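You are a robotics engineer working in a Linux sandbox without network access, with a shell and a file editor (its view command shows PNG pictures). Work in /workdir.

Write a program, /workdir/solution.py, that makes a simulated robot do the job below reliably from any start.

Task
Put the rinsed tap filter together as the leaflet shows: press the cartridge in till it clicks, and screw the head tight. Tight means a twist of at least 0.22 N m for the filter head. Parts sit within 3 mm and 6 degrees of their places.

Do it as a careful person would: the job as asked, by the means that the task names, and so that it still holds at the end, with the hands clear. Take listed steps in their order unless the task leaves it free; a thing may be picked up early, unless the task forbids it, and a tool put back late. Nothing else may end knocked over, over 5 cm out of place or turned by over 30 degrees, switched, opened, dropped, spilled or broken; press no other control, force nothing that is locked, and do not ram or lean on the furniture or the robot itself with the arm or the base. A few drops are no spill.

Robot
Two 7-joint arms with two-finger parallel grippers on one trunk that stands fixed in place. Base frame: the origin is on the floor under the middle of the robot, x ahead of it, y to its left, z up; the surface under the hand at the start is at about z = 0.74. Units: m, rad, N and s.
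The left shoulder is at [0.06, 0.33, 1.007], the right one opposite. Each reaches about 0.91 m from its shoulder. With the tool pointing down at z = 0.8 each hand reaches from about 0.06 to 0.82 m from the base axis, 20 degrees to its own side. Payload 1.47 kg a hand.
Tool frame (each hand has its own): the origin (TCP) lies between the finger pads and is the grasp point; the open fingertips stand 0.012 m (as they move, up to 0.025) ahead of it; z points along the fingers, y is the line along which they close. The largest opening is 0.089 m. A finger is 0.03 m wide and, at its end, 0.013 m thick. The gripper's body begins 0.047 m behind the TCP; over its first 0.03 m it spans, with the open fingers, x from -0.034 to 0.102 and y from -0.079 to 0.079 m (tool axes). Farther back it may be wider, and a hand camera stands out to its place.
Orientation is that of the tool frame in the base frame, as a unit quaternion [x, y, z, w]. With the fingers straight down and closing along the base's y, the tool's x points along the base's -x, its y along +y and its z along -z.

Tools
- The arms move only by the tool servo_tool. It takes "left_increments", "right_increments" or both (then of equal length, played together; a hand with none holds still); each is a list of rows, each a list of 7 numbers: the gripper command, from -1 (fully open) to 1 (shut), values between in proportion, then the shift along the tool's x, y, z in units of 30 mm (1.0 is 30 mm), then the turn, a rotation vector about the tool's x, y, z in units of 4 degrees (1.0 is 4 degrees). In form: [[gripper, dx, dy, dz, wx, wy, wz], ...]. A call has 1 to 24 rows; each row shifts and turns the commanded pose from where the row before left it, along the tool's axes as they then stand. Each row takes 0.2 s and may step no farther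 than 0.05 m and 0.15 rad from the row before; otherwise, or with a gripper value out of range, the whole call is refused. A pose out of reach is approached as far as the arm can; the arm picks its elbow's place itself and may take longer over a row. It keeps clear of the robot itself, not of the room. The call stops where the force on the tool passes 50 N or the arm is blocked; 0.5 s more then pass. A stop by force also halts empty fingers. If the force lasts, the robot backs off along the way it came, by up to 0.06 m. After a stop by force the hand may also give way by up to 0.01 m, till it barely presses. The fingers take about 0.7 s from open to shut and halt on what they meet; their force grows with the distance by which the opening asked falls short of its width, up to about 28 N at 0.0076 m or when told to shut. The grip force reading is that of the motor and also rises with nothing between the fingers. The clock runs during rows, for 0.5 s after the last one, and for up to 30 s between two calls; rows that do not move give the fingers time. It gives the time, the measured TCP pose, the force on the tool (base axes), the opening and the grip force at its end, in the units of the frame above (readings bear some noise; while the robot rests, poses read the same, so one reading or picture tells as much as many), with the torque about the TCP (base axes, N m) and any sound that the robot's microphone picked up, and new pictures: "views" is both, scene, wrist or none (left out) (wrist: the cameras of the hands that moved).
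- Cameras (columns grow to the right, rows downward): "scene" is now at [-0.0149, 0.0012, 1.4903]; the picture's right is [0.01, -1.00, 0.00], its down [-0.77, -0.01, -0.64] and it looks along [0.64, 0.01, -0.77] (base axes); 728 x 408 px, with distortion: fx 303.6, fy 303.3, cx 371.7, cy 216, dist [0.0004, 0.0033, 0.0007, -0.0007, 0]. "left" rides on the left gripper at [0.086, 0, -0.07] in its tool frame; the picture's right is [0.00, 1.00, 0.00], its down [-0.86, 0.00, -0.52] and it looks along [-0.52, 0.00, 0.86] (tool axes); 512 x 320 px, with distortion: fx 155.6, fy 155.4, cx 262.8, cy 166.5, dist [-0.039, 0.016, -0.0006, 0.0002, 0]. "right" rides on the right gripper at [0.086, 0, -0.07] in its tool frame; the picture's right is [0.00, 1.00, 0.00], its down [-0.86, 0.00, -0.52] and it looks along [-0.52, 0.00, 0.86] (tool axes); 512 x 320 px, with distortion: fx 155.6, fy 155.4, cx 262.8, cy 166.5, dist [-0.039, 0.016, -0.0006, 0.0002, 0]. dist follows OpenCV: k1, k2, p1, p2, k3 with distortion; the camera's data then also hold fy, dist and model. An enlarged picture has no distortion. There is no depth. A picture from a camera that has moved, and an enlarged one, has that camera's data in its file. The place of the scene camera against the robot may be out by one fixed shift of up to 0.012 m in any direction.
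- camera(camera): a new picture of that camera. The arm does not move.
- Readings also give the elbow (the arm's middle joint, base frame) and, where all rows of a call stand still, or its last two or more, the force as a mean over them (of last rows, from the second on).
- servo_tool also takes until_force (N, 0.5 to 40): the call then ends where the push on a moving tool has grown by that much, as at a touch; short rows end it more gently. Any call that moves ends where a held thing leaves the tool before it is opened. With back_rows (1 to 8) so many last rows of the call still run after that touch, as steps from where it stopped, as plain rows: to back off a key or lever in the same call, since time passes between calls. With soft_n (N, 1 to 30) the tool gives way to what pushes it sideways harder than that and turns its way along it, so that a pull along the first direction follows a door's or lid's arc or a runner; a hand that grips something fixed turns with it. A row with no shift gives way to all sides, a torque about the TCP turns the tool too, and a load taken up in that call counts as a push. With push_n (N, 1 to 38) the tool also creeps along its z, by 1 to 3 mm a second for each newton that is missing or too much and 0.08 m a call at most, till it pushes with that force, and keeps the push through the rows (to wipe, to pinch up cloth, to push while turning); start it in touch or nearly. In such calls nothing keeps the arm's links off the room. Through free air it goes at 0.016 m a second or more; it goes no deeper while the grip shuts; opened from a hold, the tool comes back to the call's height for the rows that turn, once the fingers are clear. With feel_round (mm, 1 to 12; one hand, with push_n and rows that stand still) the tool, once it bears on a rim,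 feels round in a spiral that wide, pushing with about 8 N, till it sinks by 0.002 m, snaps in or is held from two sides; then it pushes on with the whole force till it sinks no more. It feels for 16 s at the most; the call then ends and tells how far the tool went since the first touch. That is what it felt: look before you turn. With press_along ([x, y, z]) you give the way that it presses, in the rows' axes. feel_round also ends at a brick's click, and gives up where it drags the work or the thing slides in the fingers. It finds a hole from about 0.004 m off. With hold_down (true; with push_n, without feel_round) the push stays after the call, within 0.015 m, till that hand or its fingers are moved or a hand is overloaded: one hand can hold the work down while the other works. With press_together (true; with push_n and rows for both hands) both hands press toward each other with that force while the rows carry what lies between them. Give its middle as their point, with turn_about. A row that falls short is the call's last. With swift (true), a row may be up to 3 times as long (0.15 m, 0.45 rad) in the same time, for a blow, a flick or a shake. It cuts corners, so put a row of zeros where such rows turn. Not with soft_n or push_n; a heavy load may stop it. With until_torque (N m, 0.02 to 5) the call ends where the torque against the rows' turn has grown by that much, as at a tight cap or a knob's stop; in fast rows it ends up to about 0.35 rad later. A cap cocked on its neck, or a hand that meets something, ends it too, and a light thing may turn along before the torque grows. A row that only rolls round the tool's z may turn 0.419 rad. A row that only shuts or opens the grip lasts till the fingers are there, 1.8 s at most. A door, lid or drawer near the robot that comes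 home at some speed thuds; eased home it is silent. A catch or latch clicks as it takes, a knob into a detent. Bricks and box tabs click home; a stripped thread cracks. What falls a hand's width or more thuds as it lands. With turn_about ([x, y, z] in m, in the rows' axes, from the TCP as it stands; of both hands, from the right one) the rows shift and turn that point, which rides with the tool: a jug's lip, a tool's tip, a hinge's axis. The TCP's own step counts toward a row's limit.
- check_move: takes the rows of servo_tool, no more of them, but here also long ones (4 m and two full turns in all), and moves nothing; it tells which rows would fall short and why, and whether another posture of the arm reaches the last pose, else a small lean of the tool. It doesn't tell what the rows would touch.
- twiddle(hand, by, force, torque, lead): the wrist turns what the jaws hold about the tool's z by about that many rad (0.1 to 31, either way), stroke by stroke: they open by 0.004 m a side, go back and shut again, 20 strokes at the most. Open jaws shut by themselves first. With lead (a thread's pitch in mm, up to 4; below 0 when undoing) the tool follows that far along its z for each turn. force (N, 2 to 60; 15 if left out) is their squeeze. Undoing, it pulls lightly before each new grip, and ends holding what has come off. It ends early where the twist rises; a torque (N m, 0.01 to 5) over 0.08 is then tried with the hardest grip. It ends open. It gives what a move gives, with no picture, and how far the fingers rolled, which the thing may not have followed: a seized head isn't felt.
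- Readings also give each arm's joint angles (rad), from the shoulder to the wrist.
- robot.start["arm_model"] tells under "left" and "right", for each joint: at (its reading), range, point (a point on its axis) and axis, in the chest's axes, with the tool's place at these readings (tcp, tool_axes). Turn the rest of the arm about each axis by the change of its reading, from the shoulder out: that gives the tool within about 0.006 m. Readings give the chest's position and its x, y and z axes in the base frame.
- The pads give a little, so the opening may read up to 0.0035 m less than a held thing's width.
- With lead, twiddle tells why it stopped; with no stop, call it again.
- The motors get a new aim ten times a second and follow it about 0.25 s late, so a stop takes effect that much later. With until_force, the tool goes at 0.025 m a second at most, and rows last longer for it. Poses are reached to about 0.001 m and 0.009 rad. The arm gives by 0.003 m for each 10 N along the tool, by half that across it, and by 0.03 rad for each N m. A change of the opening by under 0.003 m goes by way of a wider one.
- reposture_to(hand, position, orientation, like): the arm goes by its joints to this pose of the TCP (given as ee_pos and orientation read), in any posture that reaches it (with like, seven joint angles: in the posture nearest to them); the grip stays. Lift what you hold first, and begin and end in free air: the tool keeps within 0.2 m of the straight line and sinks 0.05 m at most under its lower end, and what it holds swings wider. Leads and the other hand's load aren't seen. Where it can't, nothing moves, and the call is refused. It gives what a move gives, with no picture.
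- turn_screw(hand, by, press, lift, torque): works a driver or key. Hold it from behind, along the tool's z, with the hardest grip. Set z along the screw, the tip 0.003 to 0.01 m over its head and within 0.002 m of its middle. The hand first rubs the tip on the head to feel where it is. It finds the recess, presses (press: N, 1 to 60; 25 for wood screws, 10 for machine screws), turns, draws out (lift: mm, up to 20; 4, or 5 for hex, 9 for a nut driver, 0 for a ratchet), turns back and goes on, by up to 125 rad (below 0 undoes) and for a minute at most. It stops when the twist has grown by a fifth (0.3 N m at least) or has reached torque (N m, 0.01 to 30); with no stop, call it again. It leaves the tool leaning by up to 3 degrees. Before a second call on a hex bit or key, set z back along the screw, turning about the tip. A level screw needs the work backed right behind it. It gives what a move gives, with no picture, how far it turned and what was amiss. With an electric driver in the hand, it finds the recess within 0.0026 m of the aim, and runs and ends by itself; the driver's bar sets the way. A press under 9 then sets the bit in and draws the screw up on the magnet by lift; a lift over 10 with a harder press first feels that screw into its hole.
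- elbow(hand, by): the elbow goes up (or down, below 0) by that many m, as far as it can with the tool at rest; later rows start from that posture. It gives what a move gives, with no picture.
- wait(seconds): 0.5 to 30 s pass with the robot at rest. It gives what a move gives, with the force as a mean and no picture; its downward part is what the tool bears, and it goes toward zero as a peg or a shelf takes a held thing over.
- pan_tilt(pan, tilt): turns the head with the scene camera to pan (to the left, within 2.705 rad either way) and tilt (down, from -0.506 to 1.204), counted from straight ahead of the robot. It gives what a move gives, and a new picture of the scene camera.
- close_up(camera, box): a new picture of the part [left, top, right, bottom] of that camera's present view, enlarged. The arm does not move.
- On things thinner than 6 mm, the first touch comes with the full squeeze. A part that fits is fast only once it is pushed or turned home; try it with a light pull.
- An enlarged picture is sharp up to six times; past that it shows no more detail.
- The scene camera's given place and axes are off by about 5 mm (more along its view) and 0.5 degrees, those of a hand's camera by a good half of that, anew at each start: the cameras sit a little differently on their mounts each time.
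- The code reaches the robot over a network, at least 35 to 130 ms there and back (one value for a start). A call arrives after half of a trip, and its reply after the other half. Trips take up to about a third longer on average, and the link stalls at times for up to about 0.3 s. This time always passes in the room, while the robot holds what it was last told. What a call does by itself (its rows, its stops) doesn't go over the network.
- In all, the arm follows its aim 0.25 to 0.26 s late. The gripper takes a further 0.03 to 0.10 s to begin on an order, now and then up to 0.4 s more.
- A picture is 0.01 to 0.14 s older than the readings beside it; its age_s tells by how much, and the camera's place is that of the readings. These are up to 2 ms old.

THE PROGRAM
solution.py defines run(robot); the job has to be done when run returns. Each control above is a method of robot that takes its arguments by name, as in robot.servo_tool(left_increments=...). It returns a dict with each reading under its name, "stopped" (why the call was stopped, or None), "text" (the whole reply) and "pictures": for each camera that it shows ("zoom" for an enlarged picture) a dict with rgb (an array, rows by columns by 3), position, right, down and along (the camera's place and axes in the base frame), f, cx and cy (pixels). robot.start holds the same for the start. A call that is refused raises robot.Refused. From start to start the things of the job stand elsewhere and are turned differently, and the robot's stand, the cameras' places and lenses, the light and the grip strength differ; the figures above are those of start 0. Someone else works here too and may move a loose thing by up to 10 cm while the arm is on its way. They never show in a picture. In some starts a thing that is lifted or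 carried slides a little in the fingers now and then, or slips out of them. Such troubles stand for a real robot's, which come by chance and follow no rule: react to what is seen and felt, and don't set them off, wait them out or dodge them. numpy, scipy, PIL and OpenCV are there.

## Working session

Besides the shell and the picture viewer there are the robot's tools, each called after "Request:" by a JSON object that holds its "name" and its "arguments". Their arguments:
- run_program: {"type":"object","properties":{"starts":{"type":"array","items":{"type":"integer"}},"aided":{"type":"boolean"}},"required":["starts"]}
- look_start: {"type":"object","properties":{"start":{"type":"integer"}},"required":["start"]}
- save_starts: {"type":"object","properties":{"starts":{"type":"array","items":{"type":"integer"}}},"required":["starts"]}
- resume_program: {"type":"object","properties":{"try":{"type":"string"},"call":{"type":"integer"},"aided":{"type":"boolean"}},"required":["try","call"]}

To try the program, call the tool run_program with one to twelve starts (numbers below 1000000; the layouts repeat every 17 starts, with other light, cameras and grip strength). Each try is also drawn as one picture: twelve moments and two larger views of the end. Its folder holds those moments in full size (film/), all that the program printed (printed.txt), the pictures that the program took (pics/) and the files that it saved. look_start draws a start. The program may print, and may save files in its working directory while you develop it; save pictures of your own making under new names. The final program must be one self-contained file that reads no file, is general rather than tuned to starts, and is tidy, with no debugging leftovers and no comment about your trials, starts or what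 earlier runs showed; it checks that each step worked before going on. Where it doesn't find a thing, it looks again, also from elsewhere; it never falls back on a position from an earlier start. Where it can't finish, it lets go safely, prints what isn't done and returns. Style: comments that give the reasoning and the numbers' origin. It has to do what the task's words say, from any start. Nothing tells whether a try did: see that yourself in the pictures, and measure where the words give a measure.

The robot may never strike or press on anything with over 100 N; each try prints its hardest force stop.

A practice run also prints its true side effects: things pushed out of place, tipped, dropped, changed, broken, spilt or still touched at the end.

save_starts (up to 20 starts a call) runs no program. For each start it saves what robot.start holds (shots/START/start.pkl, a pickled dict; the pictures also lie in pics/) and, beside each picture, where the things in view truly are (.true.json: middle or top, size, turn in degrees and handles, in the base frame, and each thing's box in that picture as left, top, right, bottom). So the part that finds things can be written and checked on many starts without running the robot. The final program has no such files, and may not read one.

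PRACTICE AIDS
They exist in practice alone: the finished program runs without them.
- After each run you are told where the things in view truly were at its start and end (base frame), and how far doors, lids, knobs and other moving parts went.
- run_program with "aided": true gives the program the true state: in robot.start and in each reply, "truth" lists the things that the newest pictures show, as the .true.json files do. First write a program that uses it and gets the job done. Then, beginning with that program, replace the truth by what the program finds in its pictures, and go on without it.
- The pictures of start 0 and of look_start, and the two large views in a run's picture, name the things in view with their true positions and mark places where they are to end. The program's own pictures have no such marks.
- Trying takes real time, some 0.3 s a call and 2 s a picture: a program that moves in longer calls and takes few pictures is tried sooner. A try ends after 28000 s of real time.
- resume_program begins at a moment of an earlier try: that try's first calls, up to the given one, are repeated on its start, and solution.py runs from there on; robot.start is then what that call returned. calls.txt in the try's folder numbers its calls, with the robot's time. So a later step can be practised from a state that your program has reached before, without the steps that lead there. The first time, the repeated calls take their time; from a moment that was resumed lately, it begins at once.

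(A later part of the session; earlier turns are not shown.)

```bash
cd /workdir && cat src/e_arm.py src/f_plan.py
```

```text
# ---------------------------------------------------------------- the arms

WIDEST = 0.089                                      # opening of the gripper
HANGING = frame_of(-UP, np.array([1.0, 0, 0]))      # tool down, camera ahead: the wrist in mid-range


def fingertip(opening):
    """How far the fingertips stand ahead of the TCP. They swing on 55 mm links; the other two
    numbers make this meet the given 12 mm when open and 25 mm at most."""
    return math.sqrt(0.055 ** 2 - (opening / 2 - 0.008) ** 2) - 0.0295


@functools.lru_cache
def hand_shape(opening):
    """The hand as boxes in the tool's frame (from its given sizes and from pictures of it), and
    points on the fingers and on the rest."""
    tip, y = fingertip(opening) / MM, opening / 2 / MM
    corners = [((-15, s * y, tip - 8), (15, s * (y + 9), tip)) for s in (-1, 1)]                # fingertips
    corners += [((-15, s * y, tip - 42), (15, s * (y + 13), tip - 8)) for s in (-1, 1)]         # fingers
    corners += [((-18, s * y, -95), (18, s * (y + 37), tip - 42)) for s in (-1, 1)]             # their links
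    corners += [((-36, -50, -140), (36, 50, -45)), ((-40, -40, -200), (40, 40, -140)),          # body, wrist
                ((36, -22, -125), (118, 22, -55)), ((-58, -25, -120), (-36, 25, -75))]          # camera, plug
    boxes = [Box(np.array(low) * MM, np.array(high) * MM) for low, high in corners]
    return (boxes, np.vstack([b.skin(12 * MM) for b in boxes[:4]]), np.vstack([b.skin(22 * MM) for b in boxes[4:]]))


class Chain:
    """An arm's kinematics, for postures with the elbow straight up (third joint at zero). The
    robot solves its own; these tell beforehand what is in easy reach, and by which way."""

    def __init__(self, start, side, tool):
        model = start['arm_model'][side]
        chest = pose_of(np.array(start['chest axes']).T, start['chest position'])
        self.zero, self.tool = np.array(model['at']), tool
        self.points = carried(chest, np.array(model['point']))
        self.axes = unit(np.array(model['axis']) @ chest[:3, :3].T)
        self.shoulder = self.points[0]
        self.sense = np.sign(self.axes[0, 2])       # the left arm is a mirror image
        # Keep 0.45 rad from the joints' ends, where the servo starts to swing the elbow round, and
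        # clear of the two singular postures: straight elbow (0.4) and straight wrist (0).
        self.low, self.high = (np.array(model['range']) + (0.45, -0.45)).T
        self.low[3], self.low[5] = 0.7, 0.25

    def forward(self, joints):
        """Tool poses, and the joints' points and axes, for rows of joint angles."""
        motion, points, axes = pose_of(origin=np.zeros((len(joints), 3))), [], []
        for point, axis, change in zip(self.points, self.axes, (joints - self.zero).T):
            points.append(motion[:, :3, :3] @ point + motion[:, :3, 3])
            axes.append(motion[:, :3, :3] @ axis)
            motion = motion @ about(point, rot(change[:, None] * axis))
        return motion @ self.tool, np.stack(points, axis=1), np.stack(axes, axis=1)

    def solve(self, poses):
        """Joint angles for a stack of poses (damped least squares), and which poses they reach."""
        lever = 0.25    # weighs the tool's direction against its place: the wrist is that far back
        place, way = poses[:, :3, 3], poses[:, :3, 2]
        joints = np.tile([0, 0.3, 0, 1.5, 0, 1.2, 0], (len(poses), 1))
        joints[:, 0] = self.sense * np.arctan2(*(place - lever * way - self.shoulder).T[1::-1])
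        free = [0, 1, 3, 4, 5]
        for _ in range(14):
            tool, points, axes = self.forward(joints)
            miss = np.hstack([place - tool[:, :3, 3], lever * (way - tool[:, :3, 2])])
            slope = np.concatenate([np.cross(axes, tool[:, None, :3, 3] - points),
                                    lever * np.cross(axes, tool[:, None, :3, 2])], axis=2)[:, free]
            step = np.linalg.solve(slope @ np.swapaxes(slope, 1, 2) + 2e-4 * np.eye(5), slope @ miss[..., None])
            joints[:, free] += np.clip(step[..., 0], -0.4, 0.4)
            joints = np.clip(joints, self.low, self.high)
        # The last joint only rolls the tool.
        x = np.einsum('nij,ni->nj', self.forward(joints)[0][:, :3, :3], poses[:, :3, 0])
        joints[:, 6] = self.sense * np.arctan2(x[:, 1], x[:, 0])
        return joints, (np.linalg.norm(miss, axis=1) < 1 * MM) & (np.abs(joints[:, 6]) < self.high[6])


class Link:
    """The robot, with its newest readings."""

    def __init__(self, robot):
        self.robot, self.readings = robot, dict(robot.start)

    def call(self, control, **arguments):
        try:
            reply = getattr(self.robot, control)(**arguments)
        except self.robot.Refused as why:
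            raise Setback(f'{control} was refused: {why}')
        self.readings.update(reply)
        return reply

    def close_up(self, camera, whole, points):
        """An enlarged picture that takes in the points; 'whole' is the camera's present view."""
        pixels = whole.pixel(points)
        low, high = pixels.min(axis=0), pixels.max(axis=0)
        half = whole.size / 2 * np.clip(np.max((high - low) / whole.size), 1 / 6, 1)
        middle = np.clip((low + high) / 2, half, whole.size - half)
        box = [int(v) for v in (*(middle - half), *(middle + half))]
        return self.call('close_up', camera=camera, box=box)['pictures']['zoom']


class Arm:
    """One arm with its gripper and camera. Every move starts from the measured pose."""

    def __init__(self, link, side):
        self.link, self.side = link, side
        self.chain = Chain(link.readings, side, self.pose)
        self.lens = View(link.readings['pictures'][side])
        self.mount = np.linalg.inv(self.pose) @ pose_of(self.lens.axes, self.lens.eye)
        self.mount_error, self.tint = np.zeros(6), np.ones(3)
        self.bowl = None        # where this arm's own readings put the bowl
        self.held = None        # the part in the fingers, in the tool's frame
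        self.asked = self.opening
        # Beside the work, out of the way of the other hand and of the head's camera.
        self.parking = pose_of(HANGING, (0.38, math.copysign(0.43, self.chain.shoulder[1]), 1.02))

    def read(self, name):
        return np.array(self.link.readings[f'{self.side}_{name}'])

    @property
    def pose(self):
        return pose_of(Rotation.from_quat(self.read('orientation')).as_matrix(), self.read('ee_pos'))

    @property
    def opening(self):
        return float(np.clip(round(float(self.read('opening')), 3), 0, WIDEST))

    def servo(self, steps, **options):
        """Plays steps (shift in m and turn in rad, in the tool's axes)."""
        rows = [[1 - 2 * self.asked / WIDEST, *(np.array(s[:3]) / 0.03), *(np.degrees(s[3:]) / 4)] for s in steps]
        reply = self.link.call('servo_tool', **{f'{self.side}_increments': np.array(rows).tolist()}, **options)
        if self.held is not None and self.opening < 2 * self.held.shape.radius - 8 * MM:
            name, self.held = self.held.shape.name, None
            raise Setback(f'the {name} slipped out of the fingers')
        return reply

    def follow(self, poses, pace=1.0, **options):
        """Moves through the poses, at pace 1 by 0.17 m and 0.65 rad a second, till it is stopped or
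        falls short. Returns the last reply."""
        while True:
            stops = [self.pose]
            for pose in poses:
                last = stops[-1]
                shift, turn = pose[:3, 3] - last[:3, 3], rotvec(last[:3, :3].T @ pose[:3, :3])
                count = max(1, math.ceil(max(np.linalg.norm(shift) / 0.035, np.linalg.norm(turn) / 0.13) / pace))
                stops += [shifted(last @ pose_of(rot(turn * i / count)), shift * i / count) for i in range(1, count + 1)]
            stops, poses = stops[:25], stops[25:]       # a call takes 24 rows
            steps = np.linalg.inv(stops[:-1]) @ stops[1:]
            reply = self.servo(np.hstack([steps[:, :3, 3], rotvec(steps[:, :3, :3])]), **options)
            if not poses or reply['stopped'] or not self.is_near(stops[-1]):
                return reply

    def is_near(self, pose):
        miss = np.linalg.inv(pose) @ self.pose
        return np.linalg.norm(miss[:3, 3]) < 15 * MM and np.linalg.norm(rotvec(miss[:3, :3])) < 0.07

    def move(self, *poses, pace=1.0):
        """A move through free air, which has to arrive."""
        reply = self.follow(poses, pace)
        if reply['stopped'] or not self.is_near(poses[-1]):
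            raise Setback(f'the {self.side} hand did not arrive ({reply["stopped"] or "out of reach"})')

    def feel(self, pose, force):
        """A slow move that ends where the push grows by that force. Tells whether it did."""
        return bool(self.follow([pose], 0.15, until_force=force)['stopped'])

    def settle(self, pose, within, point=(0, 0, 0)):
        """Trims the servo's sideways error of about 1 mm, which the readings show, at a point of the tool's frame."""
        for _ in range(5):
            step = np.linalg.inv(self.pose) @ pose
            turn = rotvec(step[:3, :3])
            if np.linalg.norm((carried(step, np.array([point]))[0] - point)[:2]) < within and np.linalg.norm(turn[:2]) < 0.01:
                break
            self.servo([0.7 * np.hstack([step[:3, 3], turn])])

    def press(self, force):
        """Pushes along the tool with that force for a moment. Tells whether something clicked."""
        return 'snap' in self.servo(np.zeros((8, 6)), push_n=force)['text']

    def grip(self, opening):
        self.asked = float(np.clip(opening, 0, WIDEST))
        return self.servo(np.zeros((1, 6)))

    def release(self, opening):
        self.held = None
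        self.grip(opening)

    def look(self, point=None, radius=0.06):
        """A picture from the hand's camera, enlarged on a point if one is given."""
        self.link.call('wait', seconds=0.5)     # pictures lag, and the arm takes a moment to come to rest
        if point is None:
            picture = self.link.call('camera', camera=self.side)['pictures'][self.side]
        else:
            camera = self.pose @ self.mount
            self.lens.eye, self.lens.axes = camera[:3, 3], camera[:3, :3]
            across = frame_of(unit(point - self.lens.eye), camera[:3, 0])[:, :2].T
            picture = self.link.close_up(self.side, self.lens, point + radius * np.vstack([across, -across]))
        view = View(picture, self.tint).correct(self.mount_error)
        view.blockers = [Box(b.low - 0.5 * MM, b.high + 0.5 * MM, self.pose) for b in hand_shape(self.opening)[0][:6]]
        return view


# ---------------------------------------------------------------- planning

HOVER = 0.065       # back-off before a grasp: there the hand camera's axis crosses the tool's
SPARE = 0.016       # the fingers open this much wider than the part
AMPLE = 0.015       # more room than this is no better
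# Where the fingertips take a part to fit it, as a height over its foot. Cartridge and sleeve:
# just over the bowl's rim when they are home (58 mm). Ring: well past it, for at the very tips it
# springs out. Head: most of its ribbed band.
TIPS_AT = {CARTRIDGE: 61 * MM, SLEEVE: 61 * MM, RING: -4.5 * MM, HEAD: 15 * MM}
# The fingers stay this high over the bowl's foot: over the rim, the socket, the ring.
TIPS_OVER = {CARTRIDGE: 65 * MM, SLEEVE: 65 * MM, RING: 20 * MM, HEAD: 56 * MM}
SPINS = pose_of(rot(np.radians(np.arange(0, 360, 15))[:, None] * UP))


def backed(poses, distance):
    return poses @ pose_of(origin=-distance * UP)


def handy(poses):
    """Those tool poses that point down within 62 degrees, with the fingers side by side."""
    return poses[(poses[:, 2, 2] < -0.47) & (np.abs(poses[:, 2, 1]) < 0.3)]


def grasps(body, tilt, station, bite):
    """Tool poses all round a body: tilted from its axis, with the fingertips 'bite' past the
    point of the axis that is 'station' over the foot."""
    axes = rot([0, math.pi + math.radians(tilt), 0])
    origin = station * UP + (bite - fingertip(2 * body.shape.radius)) * axes[:, 2]
    return handy(body.frame @ SPINS @ pose_of(axes, origin))


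def placings(held, targets):
    """Tool poses that put the held part at the targets, turned any way about its axis."""
    return handy(np.concatenate([t.frame @ SPINS @ np.linalg.inv(held.frame) for t in targets]))


class Planner:
    """Chooses grasps, places and routes by the room that they leave."""

    def __init__(self, bench, arms):
        self.bench, self.arms = bench, arms

    def room(self, arm, poses, joints, opening, without=(), held=None):
        """The least distance from the hand, its load and the forearm to anything, for each pose."""
        _, fingers, rest = hand_shape(round(opening, 3))
        if held is not None:
            fingers = np.vstack([fingers, held.skin()])
        links = arm.chain.forward(joints)[1]
        balls = [links[:, 4], (links[:, 4] + links[:, 3]) / 2, backed(poses, 0.24)[:, :3, 3]]
        points = np.concatenate([carried(poses, np.vstack([fingers, rest])), np.stack(balls, axis=1)], axis=1)
        # The fingers are known best and have to go close to the table: there 1 mm counts as 10.
        counts = (len(fingers), len(rest), len(balls))
        pad, worth = np.repeat([0, 4 * MM, 0.065], counts), np.repeat([10, 1, 1], counts)
        ground, things = self.bench.obstacles(without)
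        things += [Box((-0.07, -0.09, -0.35), (0.12, 0.09, 0.02), other.parking) for other in self.arms if other is not arm]
        low = np.min([points[..., 2] - self.bench.table] + [box.gap(points) for box in ground], axis=0)
        gaps = np.minimum((low - pad) * worth, np.min([thing.gap(points) for thing in things], axis=0) - pad)
        # Stay over the table: off the robot's trunk and the things at the table's ends.
        hand = points[:, :-len(balls)]
        return np.minimum(gaps.min(axis=1), np.minimum(hand[..., 0] - 0.14, 0.62 - np.abs(hand[..., 1])).min(axis=1))

    def rate(self, arm, poses, shape, without, lift=0.04):
        """How good each pose is for taking or leaving a part, with the ways in and out; -inf if
        it is out of reach or hits something."""
        score, left = np.full(len(poses), AMPLE), np.arange(len(poses))
        width = 2 * shape.radius
        for stage, opening in ((poses, width), (poses, width + SPARE), (backed(poses, HOVER), width + SPARE),
                               (backed(poses, HOVER / 2), width + SPARE), (shifted(poses, lift * UP), width)):
            if len(left):
                joints, reached = arm.chain.solve(stage[left])
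                left, joints = left[reached], joints[reached]
            if len(left):
                room = self.room(arm, stage[left], joints, opening, without)
                score[left] = np.minimum(score[left], room)
                left, joints = left[room > 2 * MM], joints[room > 2 * MM]
        rated = np.full(len(poses), -np.inf)
        if len(left):
            # Between equals: the tool upright, the wrist little turned, the elbow well bent.
            rated[left] = score[left] - MM * (4 * (1 + poses[left, 2, 2]) + 0.4 * joints[:, 6] ** 2
                                              + joints[:, 4] ** 2 + 6 * ramp(-joints[:, 3], -1.3, -0.7))
        return rated

    def best(self, arm, poses, shape, without, lift=0.04):
        rated = self.rate(arm, poses, shape, without, lift)
        return (rated.max(), poses[np.argmax(rated)]) if len(poses) else (-np.inf, None)

    def spots(self, shape, lying):
        """Some free, flat places for a part, from which a hand can take it further. A lying
        part points away from the bowl, so that the leaning hand has room to stand it up."""
        places = grid(np.arange(0.40, 0.73, 0.02), np.arange(-0.34, 0.35, 0.02), [0])
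        heights = self.bench.floor(places[:, None] + SPINS[:, :3, 0] * (0.055 if lying else shape.radius + 0.02))
        places[:, 2] = heights[:, 0]
        free = np.min([thing.gap(places + 0.01 * UP) for thing in self.bench.obstacles([shape])[1]], axis=0)
        away = (places - self.bench.bowl.foot) * (1, 1, 0)
        score = np.minimum(free, 0.08) - 0.15 * np.linalg.norm(away, axis=1)
        axes = unit(away + 1e-9) if lying else np.tile(UP, (len(places), 1))
        tools = np.array([pose_of(frame_of(-unit(axis + UP), HANGING[:, 0]), place + 0.08 * unit(axis + UP))
                          for place, axis in zip(places, axes)])
        reached = np.any([arm.chain.solve(tools)[1] for arm in self.arms if self.reaches_bowl(arm)], axis=0)
        score[~reached | (np.ptp(heights, axis=1) > 0) | (free < shape.radius + 0.03)] = -np.inf
        chosen = []
        while len(chosen) < 6 and np.isfinite(score.max()):
            place, axis = places[np.argmax(score)], axes[np.argmax(score)]
            chosen.append(Body(shape, place + lying * (shape.radius * UP - axis * shape.length / 2), axis))
            score[np.linalg.norm(places - place, axis=1) < 0.07] = -np.inf
        return chosen

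    def reaches_bowl(self, arm):
        tool = pose_of(HANGING, self.bench.bowl.at(0.19))     # highest pose in fitting
        return arm.chain.solve(tool[None])[1][0]

    def destination(self, arm, held, purpose, targets):
        """Score and tool pose of the best way to leave a held part for a purpose."""
        shape = held.shape
        if purpose != 'fit':
            return self.best(arm, placings(held, targets), shape, [shape])
        if angle(held.axis, -UP) > 20:
            return -np.inf, None
        poses = placings(held, [Body(shape, arm.bowl.at(SEAT[shape]))])
        if carried(poses[0], hand_shape(round(2 * shape.radius, 3))[1])[:, 2].min() < arm.bowl.at(TIPS_OVER[shape])[2] - 4 * MM:
            return -np.inf, None
        return self.best(arm, poses, shape, [shape, BOWL], self.bench.clear_of_filter(shape))

    def options(self, shape):
        """What can be done with a part, best first: fit it, stand it up for a grasp from above,
        or lay it down so that it can be stood up."""
        yield 'fit', []
        yield 'stand', self.spots(shape, False)
        if shape is not RING:
            yield 'lay', self.spots(shape, True)

    def delivery(self, arm):
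        """Purpose and tool pose for what the arm holds."""
        for purpose, targets in self.options(arm.held.shape):
            if purpose == 'fit' or targets:
                score, pose = self.destination(arm, arm.held, purpose, targets)
                if np.isfinite(score):
                    return purpose, pose
        return None, None

    def grasp(self, body):
        """The arm and the grasp that bring a part furthest toward the bowl."""
        shape = body.shape
        without = [shape, BOWL] if self.bench.is_on_bowl(body) else [shape]
        for purpose, targets in self.options(shape):
            if shape is RING:       # off its rails it lies flat, and the tips cannot pass under it
                kinds = [(0, 0, -TIPS_AT[RING]), (0, 0, -0.5 * MM)]
            elif purpose == 'fit' or BOWL in without:
                kinds = [(0, TIPS_AT[shape], 0)]
            else:
                stations = (0.35, 0.45) if shape is HEAD else (0.5, 0.65)
                kinds = grid(np.arange(-165, 181, 15), np.array(stations) * shape.length, np.array([10, 6, 3]) * MM)
            found = []
            for arm in self.arms:
                poses = [(pose, kind) for kind in kinds for end in [body, body.reversed()][:1 + shape.two_way]
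                         if purpose == 'lay' or abs(kind[0]) <= 60 for pose in grasps(end, *kind)]
                if poses and (purpose == 'fit' or targets):
                    rated = self.rate(arm, np.array([p for p, _ in poses]), shape, without)
                    # A deep bite holds better. Of each kind of grasp only the best goes on.
                    ranked = sorted(zip(rated + [0.7 * k[2] for _, k in poses], poses), key=lambda r: r[0])
                    found += {tuple(k): (s, arm, p) for s, (p, k) in ranked if np.isfinite(s)}.values()
            best = (-np.inf, None, None)
            for score, arm, pose in sorted(found, key=lambda f: -f[0])[:12]:
                if score + AMPLE - 3 * MM > best[0]:
                    held = facing(body.moved(np.linalg.inv(pose)))
                    best = max(best, (score + self.destination(arm, held, purpose, targets)[0], arm, pose), key=lambda b: b[0])
            if np.isfinite(best[0]):
                return best[1:]
        raise Setback(f'there is no way to take the {shape.name} where it is')

    def route(self, arm, goal):
        """Poses from where the tool is to the goal: the joints turn evenly, which keeps them within
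        their range, with a hop over things if need be."""
        ends = np.array([arm.pose, goal])
        inward = unit((arm.chain.shoulder - ends[:, :3, 3]) * (1, 1, 0))
        without = [] if arm.held is None else [arm.held.shape]
        best = (-np.inf, None)
        for hop in (0, 0.03, 0.06, 0.1, 0.15):
            keys = np.array([ends[0], *shifted(ends, hop * (UP + 0.4 * inward)), ends[1]])
            joints, reached = arm.chain.solve(keys)
            if hop == 0 or reached[1:3].all():
                shares = np.abs(np.diff(joints, axis=0)) * (8, 8, 8, 8, 4, 4, 4)
                joints = np.vstack([joints[:1]] + [np.linspace(a, b, math.ceil(n) + 1)[1:] for a, b, n
                                                   in zip(joints, joints[1:], 2 * shares.max(axis=1))])
                poses = arm.chain.forward(joints)[0]
                room = self.room(arm, poses, joints, max(arm.opening, arm.asked), without, arm.held)
                # The ends are what they are; in between there should be 30 mm.
                margin = room.min() - min(room[0], room[-1], 0.03)
                best = max(best, (margin, [*poses[1:-1], goal], room.min()), key=lambda b: b[0])
                if margin > -2 * MM:
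                    break
        if best[0] < -2 * MM and best[2] < 5 * MM:
            raise Setback(f'there is no free way for the {arm.side} hand')
        return best[1]

    def viewpoint(self, arm, point, roll=0, distance=0.2, aside=0):
        """A tool pose whose camera looks at the point. With no roll the camera is on the far side
        of the hand; 'aside' leans the tool sideways. Of the possible poses, the nearest to that."""
        out = unit((point - arm.chain.shoulder) * (1, 1, 0))
        changes = grid([0, 10, 20, 30, 40], [0, -30, 30, -60, 60, -100, 100], [0, 0.04, 0.08])
        axes = np.array([rot(np.cross(out, UP) * math.radians(lean)) @ rot(out * math.radians(aside))
                         @ frame_of(-UP, rot(UP * math.radians(roll + more)) @ out) for lean, more, _ in changes])
        target = arm.mount[:3, 3] + (distance + changes[:, 2:]) * arm.mount[:3, 2]
        poses = pose_of(axes, point - np.einsum('nij,nj->ni', axes, target))
        joints, reached = arm.chain.solve(poses)
        reached &= self.room(arm, poses, joints, WIDEST) > 0.025
        if not reached.any():
            raise Setback(f'the {arm.side} hand cannot look there')
        return poses[reached][np.argmin((np.abs(changes) @ (1, 0.3, 200))[reached])]


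def facing(held):
    """A held part that is the same both ways, with its top toward the palm."""
    return held.reversed() if held.shape.two_way and held.axis[2] > 0 else held
```

```bash
cd /workdir && cat src/g_job.py debug.py build.sh
```

```text
# ---------------------------------------------------------------- the job

PARTS = (CARTRIDGE, SLEEVE, RING, HEAD)     # in the leaflet's order
SURE = 0.5          # true fits score 0.6 to 0.95, false ones under 0.4
TOUCH = 4           # N; well over the force readings' noise of 1 N
# Heights over its seat at which a part is lined up anew: just before it meets the spigot; the
# cartridge's shoulder and the bowl's rim; the rim.
CHECKPOINTS = {CARTRIDGE: (16,), SLEEVE: (78, 62, 35), RING: (18,), HEAD: (14,)}
THREAD = 6 * MM     # the head rests this high over its seat before it is turned
PITCH = 2           # mm


class Job:
    def __init__(self, robot):
        self.link = Link(robot)
        self.arms = [Arm(self.link, 'right'), Arm(self.link, 'left')]
        self.bench = self.planner = None
        self.scene_tint, self.scene_shift, self.whole_scene = np.ones(3), np.zeros(3), None
        self.tight = False

    # ---- moving about

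    def reposture(self, arm):
        pose = arm.parking
        self.link.call('reposture_to', hand=arm.side, position=pose[:3, 3].tolist(),
                       orientation=Rotation.from_matrix(pose[:3, :3]).as_quat().tolist(),
                       like=arm.chain.solve(pose[None])[0][0].tolist())

    def park(self, arm):
        pose = arm.parking
        if np.linalg.norm(arm.pose[:3, 3] - pose[:3, 3]) > 0.02:
            arm.move(*self.planner.route(arm, pose))
            if np.abs(arm.read('joint angles') - arm.chain.solve(pose[None])[0][0]).max() > 0.5:
                self.reposture(arm)     # the servo has let the elbow wander

    def travel(self, arm, pose):
        for other in self.arms:
            if other is not arm:
                self.park(other)
        arm.move(*self.planner.route(arm, pose))

    # ---- looking

    def scene(self, enlarged=True):
        if enlarged:
            work = grid([0.3, 0.9], [-0.4, 0.4], [TABLE, TABLE + 0.1])
            picture = self.link.close_up('scene', self.whole_scene, work)
        else:
            picture = self.link.call('camera', camera='scene')['pictures']['scene']
        view = View(picture, self.scene_tint)
        view.eye += self.scene_shift
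        return view

    def find_bench(self):
        """Finds the plate, the bowl and the leaflet, turning the head if need be."""
        for pan in (0, 0.35, -0.35):
            self.whole_scene = View(self.link.call('pan_tilt', pan=pan, tilt=0.9)['pictures']['scene'])
            # The cameras have colour casts. The table fills most of the picture, and its red is
            # 0.8 of that of a grey as bright in green and blue; the grey plate is better still.
            table = self.whole_scene.colour_at(grid(np.linspace(0.4, 0.8, 20), np.linspace(-0.45, 0.45, 40), [TABLE]))
            self.scene_tint = table / table[1] / (0.8, 1, 1)
            bench = Bench(self.scene())
            if bench.sure > 0.25:
                grey = self.whole_scene.colour_at(bench.plate_points())
                self.scene_tint = grey / grey[1]
                self.bench, self.planner = bench, Planner(bench, self.arms)
                return
        raise GiveUp('the plate with the bowl, or the leaflet, is not to be seen')

    def spot(self, view, shape):
        """Looks for a loose part in a view, first where it was last. Notes it and tells if it is there."""
        bench, blockers = self.bench, view.blockers
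        view.blockers = blockers + bench.bodies([shape])
        last = bench.parts.get(shape)
        body, sure = confirm(view, last) if last else (None, 0)
        if sure < SURE + 0.1:
            body, sure = search(shape, view, bench)
        view.blockers = blockers
        if sure > SURE:
            bench.parts[shape] = body if bench.is_on_bowl(body) else bench.rested(body, view.eye)
        return sure > SURE

    def survey(self):
        """Looks for all loose parts from the robot's head; returns those that are seen."""
        for arm in self.arms:
            self.park(arm)
        view = self.scene()
        seen = [shape for shape in PARTS if shape not in self.bench.fitted and self.spot(view, shape)]
        if RING in seen and self.bench.rails is None:
            for _ in range(3):      # each moves the other a little
                self.bench.put_rails_under(self.bench.parts[RING])
                self.bench.parts[RING] = self.bench.rested(self.bench.parts[RING], view.eye)
        return seen

    def locate(self, shape):
        """Finds a part: from the head, then with the hands' cameras from all round the bowl."""
        if shape in self.survey() or self.spot(self.scene(enlarged=False), shape):
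            return
        for offset in ((0, 0), (0.12, -0.1), (-0.15, -0.2), (0.12, 0.1), (-0.15, 0.2)):
            point = self.bench.bowl.foot + (*offset, 0)
            arm = min(self.arms, key=lambda a: np.linalg.norm(a.chain.shoulder - point))
            self.travel(arm, self.planner.viewpoint(arm, point, distance=0.3))
            if self.spot(arm.look(), shape):
                return
        raise GiveUp(f'the {shape.name} is nowhere to be seen')

    def calibrate(self, arm):
        """Measures the bowl from five sides. That also shows how the camera sits on the hand, and
        is done by each arm for itself, since their readings differ by a millimetre or two."""
        bowl, views = self.bench.bowl, []
        for roll, distance, aside in ((-130, 0.2, 0), (-60, 0.21, 20), (0, 0.28, 0), (60, 0.21, -20), (130, 0.2, 0)):
            self.travel(arm, self.planner.viewpoint(arm, bowl.at(0.04), roll, distance, aside))
            view = arm.look(bowl.middle, 0.06 if views else 0.08)
            view.blockers += list(self.bench.parts.values())
            if not views:
                shifts = grid(*[np.arange(-30, 31, 2) * MM] * 2, [0])
                bowl = bowl.shifted(shifts[np.argmax(likeness(view, bowl, shifts))])
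            views.append(view)
        grey = np.median([view.colour_at(self.bench.plate_points()) for view in views], axis=0)
        bowl, quality, error = fit(bowl, views, (8, 6, 4, 3, 1.5, 1), ((10 * MM, 10 * MM, 2 * MM), 0.001), mount=True)
        if quality < 0.5:
            raise Setback('the bowl is not where it seemed to be')
        arm.bowl, arm.mount_error, arm.tint = Body(BOWL, bowl.foot), error, grey / grey[1]

    def examine(self, arm, body):
        """A close look at a part that should be near the given place. Returns it, or None."""
        shape = body.shape
        view = arm.look(body.middle, 0.07)
        view.blockers += self.bench.bodies([shape])
        near = np.arange(-12, 13, 3) * MM
        ends = [body, body.reversed()] if not shape.two_way and abs(body.axis[2]) < 0.7 else [body]
        seen, sure = best_of(view, [(end, grid(near, near, near[::2])) for end in ends])
        if sure < SURE + 0.1:
            seen, sure = max((seen, sure), search(shape, view, self.bench), key=lambda f: f[1])
        return seen if sure > SURE else None

    def check_hold(self, arm):
        """Measures how the part sits in the fingers. Between flat pads it can only slide along
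        them and pivot about the line of closing."""
        pose = arm.pose
        expected = arm.held.moved(pose)
        view = arm.look(expected.middle, 0.055)
        body, sure = confirm(view, expected)
        if sure < SURE + 0.15:
            shifts = grid(np.arange(-15, 16, 3) * MM, [0], np.arange(-15, 25, 3) * MM) @ pose[:3, :3].T
            guesses = [(expected.moved(about(pose[:3, 3], rot(pose[:3, 1] * math.radians(a)))), shifts)
                       for a in range(-50, 51, 10)]
            body, sure = max((body, sure), best_of(view, guesses), key=lambda f: f[1])
        if sure > SURE - 0.1:
            arm.held = facing(body.moved(np.linalg.inv(pose)))

    # ---- handling

    def pick(self, shape):
        """Takes a part, after a last look from just above it: it may have been moved meanwhile."""
        bench, width = self.bench, 2 * shape.radius
        for _ in range(3):
            body = bench.parts[shape]
            arm, grasp = self.planner.grasp(body)
            arm.grip(width + SPARE)
            self.travel(arm, backed(grasp, HOVER))
            seen = self.examine(arm, body)
            if seen is None:
                raise Setback(f'the {shape.name} is not where it was')
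            seen = bench.parts[shape] = seen.reversed() if shape.two_way and seen.axis @ body.axis < 0 else seen
            grasp = body.onto(seen) @ grasp
            without = [shape, BOWL] if bench.is_on_bowl(seen) else [shape]
            if (np.linalg.norm(seen.middle - body.middle) < 0.02 and angle(seen.axis, body.axis) < 15
                    and np.isfinite(self.planner.rate(arm, grasp[None], shape, without)[0])):
                break
        else:
            raise Setback(f'the {shape.name} is not to be pinned down')
        arm.move(backed(grasp, HOVER - 0.01), pace=0.5)
        if arm.feel(backed(grasp, 3 * MM), TOUCH):
            raise Setback(f'the fingers met something on their way to the {shape.name}')
        arm.settle(backed(grasp, 3 * MM), 0.8 * MM)
        arm.feel(grasp, TOUCH)
        arm.grip(0 if shape is not RING else width - 4 * MM)
        if abs(arm.opening - width) > 5 * MM:
            raise Setback(f'the fingers missed the {shape.name}')
        arm.held = facing(seen.moved(np.linalg.inv(arm.pose)))
        arm.move(shifted(arm.pose, (bench.clear_of_filter(shape) if bench.is_on_bowl(seen) else 0.04) * UP), pace=0.5)

    def let_go(self, arm):
        """Opens the fingers round the part, notes where it is left, and backs off."""
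        body = self.bench.parts[arm.held.shape] = arm.held.moved(arm.pose)
        arm.release(2 * body.shape.radius + SPARE)
        arm.move(backed(arm.pose, HOVER), pace=0.5)

    def line_up(self, arm, pose, height):
        """Carries the held part to 'height' over a pose and measures it there, as it may have slid on
        the way. Returns the pose that now puts it at the same place."""
        self.travel(arm, shifted(pose, height * UP))
        before = arm.held
        self.check_hold(arm)
        if np.linalg.norm(arm.held.middle - before.middle) > 4 * MM or angle(arm.held.axis, before.axis) > 5:
            return None
        return pose @ arm.held.onto(before)

    def set_down(self, arm, pose):
        if arm.feel(shifted(pose, -3 * MM * UP), 2.5) and arm.pose[2, 3] > pose[2, 3] + 6 * MM:
            arm.move(shifted(pose, 0.04 * UP), pace=0.5)
            raise Setback(f'the {arm.held.shape.name} met something on its way down')
        self.let_go(arm)

    def insert(self, arm, pose):
        """Lowers the held part onto the filter, by feel; 'pose' has it home."""
        shape = arm.held.shape
        above = shifted(pose, self.bench.clear_of_filter(shape) * UP)
        arm.move(above, pace=0.5)
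        for height in CHECKPOINTS[shape]:
            goal = shifted(pose, height * MM * UP)
            if arm.feel(goal, TOUCH):
                arm.move(above, pace=0.3)
                raise Setback(f'the {shape.name} caught on its way in')
            arm.settle(goal, 0.35 * MM, arm.held.foot)
        arm.feel(shifted(pose, -1 * MM * UP), TOUCH)
        if shape is CARTRIDGE:
            any(arm.press(force) for force in (14, 20, 26))
        self.let_go(arm)

    def deliver(self, arm):
        """Fits the held part or, if the grasp is not right for that, sets it down for a better one.
        Tells whether it went onto the filter."""
        for _ in range(4):
            purpose, pose = self.planner.delivery(arm)
            if purpose is None:
                raise GiveUp(f'there is no place for the {arm.held.shape.name}')
            pose = self.line_up(arm, pose, self.bench.clear_of_filter(arm.held.shape) if purpose == 'fit' else 0.04)
            if pose is not None:
                (self.insert if purpose == 'fit' else self.set_down)(arm, pose)
                return purpose == 'fit'
        raise Setback(f'the {arm.held.shape.name} keeps sliding in the fingers')

    def is_home(self, arm, shape):
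        """Looks whether a part sits on the filter as it should (the head: ready to be turned)."""
        body = self.examine(arm, self.bench.parts[shape])
        if body is None:
            return False
        body = self.bench.parts[shape] = body.reversed() if shape.two_way and body.axis[2] < 0 else body
        offset = body.foot - arm.bowl.at(SEAT[shape])
        return np.hypot(*offset[:2]) < 2.5 * MM and offset[2] < 2 * MM + 2 * THREAD * (shape is HEAD) and angle(body.axis, UP) < 5

    def screw(self, arm):
        head = Body(HEAD, arm.bowl.at(SEAT[HEAD] + THREAD))
        _, grasp = self.planner.best(arm, grasps(head, 0, TIPS_AT[HEAD], 0), HEAD, [HEAD, BOWL])
        self.travel(arm, backed(grasp, HOVER))
        arm.feel(grasp, TOUCH)
        arm.settle(grasp, 0.35 * MM)
        for _ in range(2):
            reply = self.link.call('twiddle', hand=arm.side, by=25, force=15, torque=0.4, lead=PITCH)
            print(reply['stopped'], reply['text'].split('head pan')[1])
        arm.asked = arm.opening
        arm.grip(2 * HEAD.radius + SPARE)
        arm.move(backed(arm.pose, HOVER), pace=0.5)
        self.is_home(arm, HEAD)

    def recover(self):
        """After a setback: an empty hand that is low down opens and backs off."""
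        for arm in self.arms:
            if arm.held is None and arm.pose[2, 3] < self.bench.table + 0.15:
                arm.grip(max(arm.asked, arm.opening + SPARE))
                arm.follow([backed(arm.pose, 0.05)], 0.5)

    def put_on(self, shape):
        for _ in range(4):
            try:
                arm = next((a for a in self.arms if a.held), None)
                if arm is None:
                    self.locate(shape)
                    self.pick(shape)
                    arm = next(a for a in self.arms if a.held)
                if self.deliver(arm) and self.is_home(arm, shape):
                    if shape is HEAD:
                        self.screw(arm)
                    self.bench.fitted.append(shape)
                    del self.bench.parts[shape]
                    return
            except Setback as why:
                print(f'Trying again: {why}.')
                self.recover()
        raise GiveUp(f'the {shape.name} would not go on')

    def run(self):
        for arm in self.arms:
            self.reposture(arm)
        self.find_bench()
        self.survey()
        for arm in self.arms:
            self.calibrate(arm)
            if arm is self.arms[0]:
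                self.scene_shift += self.bench.anchor(arm.bowl)
                self.bench.rails = None
        for shape in PARTS:
            self.put_on(shape)
        for arm in self.arms:
            self.park(arm)


def run(robot):
    Job(robot).run()


# ======== debug instrumentation (not part of the final program)
import pickle, traceback
np.set_printoptions(precision=1, suppress=True, linewidth=200)
_N={'cartridge':'filter cartridge','sleeve':'mesh sleeve','head':'filter head','ring':'sealing ring','bowl':'filter bowl'}
_L=[None]; _calls=[0]; _views=[]
def _t(): return f"[{_calls[0]} {_L[0].readings['time']:.0f}s]"
def _b(b):
    return 'None' if b is None else f"{b.shape.name} mid{b.middle*1000} tilt{angle(b.axis,UP):.1f}"
def _err(b):
    if b is None: return ''
    for t in _L[0].readings.get('truth') or []:
        if t['name']==_N[b.shape.name]: return f" ERR{(b.middle-t['centre'])*1000} truetilt {t['tilt']}"
    return ''
def _wrap(cls,name,after):
    f=getattr(cls,name)
    def g(self,*a,**k):
        r=f(self,*a,**k); after(self,r,*a,**k); return r
    setattr(cls,name,g)
_call=Link.call
def _c(self,control,**k):
    _L[0]=self; _calls[0]+=1
    r=_call(self,control,**k)
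    for l in r['text'].split('\n'):
        if l.startswith('heard') or 'out of reach' in l or (l.startswith('stopped') and 'as much as was asked' not in l): print(_t(),'   !!',control,l[:200])
    return r
Link.call=_c
_sure=[]
_conf=confirm
def confirm(view,guess,*a,**k):
    r=_conf(view,guess,*a,**k); _sure.append(round(float(r[1]),2)); return r
def _s():
    s=list(_sure); _sure.clear(); return s
_wrap(Job,'spot',lambda s,r,v,sh: print(_t(),'spot',sh.name,r,_s(),_b(s.bench.parts.get(sh)),_err(s.bench.parts.get(sh))))
_wrap(Job,'examine',lambda s,r,arm,b: print(_t(),'examine',arm.side,_s(),_b(r),_err(r),'| from bowl',None if r is None else (r.foot-arm.bowl.at(SEAT[r.shape]))*1000))
_ch=Job.check_hold
def _check(self,arm):
    b=arm.held; _ch(self,arm); h=arm.held
    print(_t(),'hold',_s(),'foot',h.foot*1000,'axis',np.degrees(h.axis[:2]),'moved',(h.middle-b.middle)*1000,f'{angle(h.axis,b.axis):.1f}',_err(h.moved(arm.pose)),'open',arm.opening,arm.read('grip_force'))
Job.check_hold=_check
_wrap(Job,'calibrate',lambda s,r,arm: print(_t(),'calib',arm.side,_b(arm.bowl),_err(arm.bowl),arm.mount_error*1000,(arm.tint*100)))
_wrap(Job,'find_bench',lambda s,r: print(_t(),'bench',round(s.bench.sure,2),_b(s.bench.bowl),'leaflet',s.bench.leaflet[:2,3]*1000,np.degrees(rotvec(s.bench.leaflet[:3,:3])[2]).round(1)))
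def _d(arm,p): return f"{arm.side} {p[:3,3]*1000} lean {angle(p[:3,2],-UP):.0f} q{arm.chain.solve(p[None])[0][0]}"
_wrap(Planner,'grasp',lambda s,r,b: print(_t(),'GRASP',b.shape.name,_d(*r)))
_wrap(Planner,'delivery',lambda s,r,arm: print(_t(),'DELIVER',r[0],_d(arm,r[1]) if r[0] else ''))
def _pe(arm,p):
    return f"miss{(arm.pose[:3,3]-p[:3,3])*1000} rot{np.degrees(rotvec(arm.pose[:3,:3]@p[:3,:3].T))} F{arm.read('force')}"
_wrap(Arm,'feel',lambda s,r,p,f: print(_t(),'  feel',r,f"z{s.pose[2,3]*1000:.1f}",_pe(s,p)))
_wrap(Arm,'settle',lambda s,r,p,*a: print(_t(),'  settle',_pe(s,p)))
_wrap(Arm,'press',lambda s,r,f: print(_t(),'  press',f,r,f'z{s.pose[2,3]*1000:.1f}',s.read('force')))
def _tr(s,r,arm,p):
    q=arm.chain.solve(p[None])[0][0]; d=arm.read('joint angles')-q
    if np.abs(d).max()>0.4: print(_t(),'  travel drift',arm.side,d,'elbow',arm.read('elbow')*1000)
_wrap(Job,'travel',_tr)
_wrap(Arm,'look',lambda s,r,*a,**k: _views.append((_calls[0],r)))
_run=run
def run(robot):
    try: _run(robot)
    except Exception: traceback.print_exc(limit=-4,file=__import__('sys').stdout)
    print(_t(),'END')
#!/bin/bash
cd /workdir
if [ "$1" = final ]; then cat src/[a-z]_*.py > solution.py; else cat src/[a-z]_*.py debug.py > solution.py; fi
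python3 -m py_compile solution.py && wc -l solution.py
```

```bash
cd /workdir && ls runs | tail -8 && grep -v " spot " runs/016_start3/printed.txt | head -70; ls runs/016_start3 runs/016_start3/pics; cat shots/3/*scene*.true.json 2>/dev/null | head -50 || ls shots/3
```

```text
012_start6
012_start8
013_start13
013_start3
013_start7
014_start3
015_start3
016_start3
[4 8s] bench 0.53 bowl mid[566.4  38.2 782. ] tilt0.0 leaflet [778.1 150.7] -3.3
[9 36s]   travel drift right [-0.5  0.1  0.7  0.  -0.5 -0.   0.3] elbow [ 299.1 -304.7 1184.2]
[12 41s]   travel drift right [-0.3  0.1  0.7 -0.  -0.5  0.1  0.2] elbow [ 290.9 -215.2 1155.2]
[15 46s]   travel drift right [-0.5  0.1  0.7 -0.  -0.5  0.2  0.2] elbow [ 269.3 -210.6 1179.6]
[18 51s]   travel drift right [-0.8  0.3  1.1 -0.  -0.8  0.2  0.4] elbow [ 297.7 -308.1 1186.5]
[20 52s] calib right bowl mid[554.   39.6 781.4] tilt0.0  ERR[-1.  -0.4 -0.6] truetilt 0 [ 3.6  0.6 -5.3 -6.3 -1.8  3.4] [ 99.3 100.  104.2]
[39 91s] calib left bowl mid[555.6  40.6 781.4] tilt0.0  ERR[ 0.6  0.6 -0.6] truetilt 0 [ 0.4  1.2 -2.3 -1.6  3.  -0.9] [100.6 100.  105. ]
[42 99s] GRASP cartridge left [662.4   8.6 835.5] lean 1 q[ 0.5  0.9  0.   1.   0.   1.2 -0. ]
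[46 108s] examine left [0.89] cartridge mid[661.7  10.3 791.4] tilt0.3  ERR[0.7 0.3 0.4] truetilt 0 | from bowl [106.3 -30.3  -5.5]
[48 112s]   feel False z837.4 miss[ 0.2  1.6 -1.6] rot[-0.1 -0.  -0.3] F[-0.7  0.5 -0.9]
[51 115s]   settle miss[ 0.1  0.6 -0.1] rot[ 0.3 -0.1 -0. ] F[0.1 0.  0.3]
[52 116s]   feel False z835.5 miss[ 0.4 -0.3 -0.5] rot[-0.2 -0.1  0.1] F[0.  0.7 0.3]
[54 118s] DELIVER fit left [555.9  39.5 841.2] lean 0 q[0.5 0.5 0.  1.8 0.  0.9 0. ]
[57 123s] hold [0.86] foot [-1.3 -1.3 86.5] axis [0.2 0.5] moved [-0.2  0.2  0.7] 0.2  ERR[-0.   1.  -1.2] truetilt 0 open 0.03 27.6
[59 126s]   feel False z858.7 miss[-0.1  1.   0.8] rot[-0.3 -0.1 -0.1] F[-0.2  0.4 -0.7]
[61 128s]   settle miss[-0.  -0.4  0.4] rot[ 0.2 -0.1  0.4] F[-0.1 -1.1  0. ]
[62 130s]   feel True z846.1 miss[-0.1 -0.   5.2] rot[ 0.2  0.  -0.1] F[ 0.3 -0.6 -2.1]
[63 132s]    !! servo_tool heard: snap
[63 132s]   press 14 True z841.9 [-2.4  1.9 14.5]
[67 136s] examine left [0.82] cartridge mid[558.3  39.6 799.6] tilt1.2  ERR[ 2.3 -0.4  1.6] truetilt 3 | from bowl [ 2.  -0.6  2.7]
[69 141s] GRASP cartridge left [558.9  38.5 841.1] lean 5 q[0.5 0.6 0.  1.6 0.  1.  0.1]
[73 148s] examine left [0.84] cartridge mid[556.5  40.3 798. ] tilt3.1  ERR[0.5 0.3 0. ] truetilt 3 | from bowl [-1.1  0.8  1.2]
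[75 152s]   feel False z846.6 miss[ 0.6 -0.8  1.1] rot[-0.1 -0.1 -0.1] F[-0.3  0.2 -0.2]
[77 154s]   settle miss[-0.5  0.3  0.1] rot[-0.1 -0.1 -0.1] F[-0.3  0.7  0.4]
[78 154s]   feel False z843.2 miss[0.9 0.2 0.7] rot[ 0.2  0.2 -0.1] F[ 1.  -0.6  0.4]
[80 157s] DELIVER fit left [556.6  41.1 841.3] lean 0 q[ 0.5  0.5  0.   1.8 -0.   0.9 -0.1]
[83 160s] hold [0.46, 0.55, 0.56, 0.48] foot [-58.5   0.6  73.7] axis [40.7 -0.1] moved [-28.8  -0.4   0.1] 45.6  ERR[-24.1  15.8  -0.3] truetilt 2 open 0.03 28.3
[83 160s] DELIVER stand left [ 689.4 -136.6  832.9] lean 45 q[ 0.6  0.9  0.   1.3 -1.1  0.3  1.3]
[86 166s] hold [0.69] foot [-56.2   0.2  71.3] axis [40.2 -1.2] moved [ 2.  -1.3 -2.7] 1.3  ERR[-19.5   6.9 -17.2] truetilt 47 open 0.03 27.8
[87 169s]   feel False z826.6 miss[ 0.2 -0.8 -0. ] rot[-0.2  0.1 -0.2] F[-0.8  0.6 -1. ]
[96 200s] GRASP cartridge left [ 696.4 -146.4  768.9] lean 49 q[ 0.7  1.1  0.   1.2 -1.3  0.4  1.7]
[98 209s]   travel drift left [ 0.5  0.1 -0.7  0.1  0.9 -0.3 -0.5] elbow [ 184.6   90.4 1131.9]
[100 210s] examine left [0.41, 0.3, 0.4, 0.4, 0.27, 0.3] None  | from bowl None
Trying again: the cartridge is not where it was.
[110 247s] GRASP cartridge left [ 696.4 -146.4  769.2] lean 50 q[ 0.7  1.1  0.   1.1 -1.4  0.4  1.7]
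[114 255s] examine left [0.4, 0.31, 0.41, 0.41, 0.31, 0.31] None  | from bowl None
Trying again: the cartridge is not where it was.
Traceback (most recent call last):
  File "solution.py", line 1419, in run
    try: _run(robot)
         ~~~~^^^^^^^
  File "solution.py", line 1360, in run
    Job(robot).run()
    ~~~~~~~~~~~~~~^^
  File "solution.py", line 1354, in run
    self.put_on(shape)
    ~~~~~~~~~~~^^^^^^^
  File "solution.py", line 1341, in put_on
    raise GiveUp(f'the {shape.name} would not go on')
<run_path>.GiveUp: the cartridge would not go on
[116 259s] END
runs/016_start3:
calls.txt
film
film.png
pics
printed.txt
solution.py

runs/016_start3/pics:
000_left.json
000_left.png
000_right.json
000_right.png
000_scene.json
000_scene.png
004_scene.json
004_scene.png
005_zoom.json
005_zoom.png
006_zoom.json
006_zoom.png
010_zoom.json
010_zoom.png
014_zoom.json
014_zoom.png
018_zoom.json
018_zoom.png
021_zoom.json
021_zoom.png
025_zoom.json
025_zoom.png
034_zoom.json
034_zoom.png
038_zoom.json
038_zoom.png
042_zoom.json
042_zoom.png
045_zoom.json
045_zoom.png
049_zoom.json
049_zoom.png
053_zoom.json
053_zoom.png
058_zoom.json
058_zoom.png
071_zoom.json
071_zoom.png
083_zoom.json
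083_zoom.png
085_zoom.json
085_zoom.png
090_zoom.json
090_zoom.png
101_zoom.json
101_zoom.png
105_zoom.json
105_zoom.png
112_zoom.json
112_zoom.png
113_scene.json
113_scene.png
117_left.json
117_left.png
122_zoom.json
122_zoom.png
129_zoom.json
129_zoom.png
130_scene.json
130_scene.png
134_left.json
134_left.png
138_zoom.json
138_zoom.png
```

```bash
cd /workdir && cat dev.py util.py mont.py; cat runs/016_start3/calls.txt | cut -c1-200 | head -90
```

```text
import pickle, glob, time
exec(''.join(open(f).read() for f in sorted(glob.glob('/workdir/src/[a-z]_*.py'))))
np.set_printoptions(precision=2,suppress=True,linewidth=160)
NAMES={'filter cartridge':'CARTRIDGE','mesh sleeve':'SLEEVE','filter head':'HEAD','sealing ring':'RING','filter bowl':'BOWL'}
def true_body(t):
    sh=globals()[NAMES[t['name']]]
    ax=UP
    if t['tilt']>60:
        y=np.radians(t['yaw']+90); ax=np.array([np.cos(y),np.sin(y),0])
    return Body(sh,np.array(t['centre'])-ax*sh.length/2,ax)
def draw(view,body,search=1.5,zoom=2,im=None):
    e=Edges(view,body,search*MM)
    if im is None: im=cv2.resize(np.clip(view.rgb,0,255).astype(np.uint8)[:,:,::-1],None,fx=zoom,fy=zoom,interpolation=cv2.INTER_CUBIC).copy()
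    P=view.pixel(e.points); m=e.misses()
    for p,s,f,mm in zip(P,e.spots,e.found,m):
        c=(0,0,255) if not f else ((0,255,0) if abs(mm)<max(1,0.5*MM/e.scale) else (0,255,255))
        cv2.circle(im,tuple(np.round((p+.5)*zoom-.5).astype(int)),1,c,-1)
    return im
def tint_of(pic,bowl):
    v=View(pic); g=np.mgrid[-0.1:0.1:0.01,-0.17:0.17:0.01].reshape(2,-1).T
    px=v.pixel(np.c_[g+bowl[:2],np.full(len(g),0.75)]); px=px[v.inside(px)]
    c=sample(v.rgb,px); c=np.median(c/c[:,1:2],axis=0); return c
def load_run(s,run='012'):
    D=pickle.load(open(f'/workdir/runs/{run}_start{s}/data.pkl','rb'))
    b=np.array(D['T']['filter bowl']['centre'])
    D['tint']={d['cam']:tint_of(d['pic'],b) for d in D['data'] if d['what']=='all'}
    return D
import json, cv2, numpy as np
def load(path):
    path=path[:-4] if path.endswith('.png') else path
    d=json.load(open(path+'.json'))
    p={k:(np.array(v) if isinstance(v,list) else v) for k,v in d.items()}
    p['rgb']=cv2.imread(path+'.png')[:,:,::-1].copy()
    return p
import sys, cv2, numpy as np
def mont(files, out, cols=2, scale=1.0, label=True):
    ims=[cv2.imread(f) if isinstance(f,str) else f for f in files]
    ims=[cv2.resize(i,None,fx=scale,fy=scale,interpolation=cv2.INTER_CUBIC if scale>1 else cv2.INTER_AREA) for i in ims]
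    H=max(i.shape[0] for i in ims); W=max(i.shape[1] for i in ims)
    rows=(len(ims)+cols-1)//cols
    M=np.zeros((rows*H,cols*W,3),np.uint8)
    for k,i in enumerate(ims):
        i=i.copy()
        if label and isinstance(files[k],str): cv2.putText(i,files[k].split('/')[-1][:-4],(3,12),0,0.4,(0,255,255),1)
        M[k//cols*H:k//cols*H+i.shape[0],k%cols*W:k%cols*W+i.shape[1]]=i
    cv2.imwrite(out,M)
if __name__=='__main__':
    mont(sys.argv[4:],sys.argv[1],int(sys.argv[2]),float(sys.argv[3]))
1 3.2 s reposture_to
2 6.7 s reposture_to
3 7.9 s pan_tilt
4 8.0 s close_up
5 11.5 s close_up
6 30.9 s servo_tool
7 32.0 s wait
8 32.1 s close_up
9 35.8 s servo_tool
10 36.9 s wait
11 37.0 s close_up
12 41.0 s servo_tool
13 42.1 s wait
14 42.1 s close_up
15 46.0 s servo_tool
16 47.1 s wait
17 47.2 s close_up
18 50.6 s servo_tool
19 51.7 s wait
20 51.8 s close_up
21 59.0 s servo_tool
22 61.7 s servo_tool
23 63.6 s reposture_to
24 69.0 s servo_tool
25 71.2 s servo_tool
26 72.3 s wait
27 72.4 s close_up
28 76.0 s servo_tool
29 77.1 s wait
30 77.2 s close_up
31 80.4 s servo_tool
32 81.5 s wait
33 81.6 s close_up
34 84.9 s servo_tool
35 86.0 s wait
36 86.1 s close_up
37 89.6 s servo_tool
38 90.7 s wait
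39 90.7 s close_up
40 97.3 s servo_tool
41 99.0 s reposture_to
42 99.0 s close_up
43 102.0 s servo_tool
44 107.3 s servo_tool
45 108.4 s wait
46 108.5 s close_up
47 109.7 s servo_tool
48 112.4 s servo_tool
49 113.2 s servo_tool
50 114.0 s servo_tool
51 114.8 s servo_tool
52 115.6 s servo_tool
53 116.8 s servo_tool
54 117.9 s servo_tool
55 121.7 s servo_tool
56 122.8 s wait
57 122.8 s close_up
58 123.8 s servo_tool
59 126.5 s servo_tool
60 127.3 s servo_tool
61 128.1 s servo_tool
62 129.7 s servo_tool
63 131.9 s servo_tool
64 133.3 s servo_tool
65 134.8 s servo_tool
66 135.8 s wait
67 135.9 s close_up
68 140.7 s servo_tool
69 140.7 s close_up
70 143.2 s servo_tool
71 147.2 s servo_tool
72 148.3 s wait
73 148.4 s close_up
74 149.6 s servo_tool
75 152.2 s servo_tool
76 152.9 s servo_tool
77 153.7 s servo_tool
78 154.5 s servo_tool
79 155.5 s servo_tool
80 157.1 s servo_tool
81 158.5 s servo_tool
82 159.5 s wait
83 159.6 s close_up
84 165.2 s servo_tool
85 166.3 s wait
86 166.3 s close_up
87 168.8 s servo_tool
88 169.8 s servo_tool
89 171.2 s servo_tool
90 176.6 s servo_tool
```

```bash
cd /workdir && python3 mont.py /tmp/m.png 2 1.5 runs/016_start3/pics/058_zoom.png runs/016_start3/pics/071_zoom.png runs/016_start3/pics/083_zoom.png runs/016_start3/pics/085_zoom.png; ls shots/3 shots/3/*; cat shots/3/pics/*scene.true.json | head -c 2500
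```

```text
shots/3/start.pkl

shots/3:
pics
start.pkl

shots/3/pics:
000_left.json
000_left.png
000_left.true.json
000_right.json
000_right.png
000_right.true.json
000_scene.json
000_scene.png
000_scene.true.json
{"time_s": 0.0, "things": [{"name": "mesh sleeve", "centre": [0.462, 0.182, 0.786], "size": [0.039, 0.039, 0.072], "yaw": 161.0, "tilt": 0, "foot_top_z": [0.75, 0.822], "box": [343, 189, 359, 218]}, {"name": "sealing ring", "centre": [0.51, -0.08, 0.76], "size": [0.057, 0.057, 0.004], "yaw": -90.0, "tilt": 0, "foot_top_z": [0.758, 0.762], "box": [442, 204, 464, 223]}, {"name": "filter cartridge", "centre": [0.661, 0.01, 0.791], "size": [0.03, 0.03, 0.083], "yaw": 138.0, "tilt": 0, "foot_top_z": [0.75, 0.833], "box": [421, 147, 435, 173]}, {"name": "filter head", "centre": [0.416, -0.039, 0.768], "size": [0.057, 0.057, 0.056], "yaw": -60.0, "tilt": 0, "foot_top_z": [0.74, 0.796], "box": [421, 228, 446, 255]}, {"name": "filter bowl", "centre": [0.555, 0.04, 0.782], "size": [0.054, 0.062, 0.064], "yaw": -90.0, "tilt": 0, "foot_top_z": [0.75, 0.814], "box": [400, 173, 423, 201]}, {"name": "steel plate", "centre": [0.555, 0.04, 0.751], "size": [0.36, 0.22, 0.022], "yaw": -90.0, "tilt": 0, "foot_top_z": [0.74, 0.762], "box": [337, 157, 479, 242]}]}
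```

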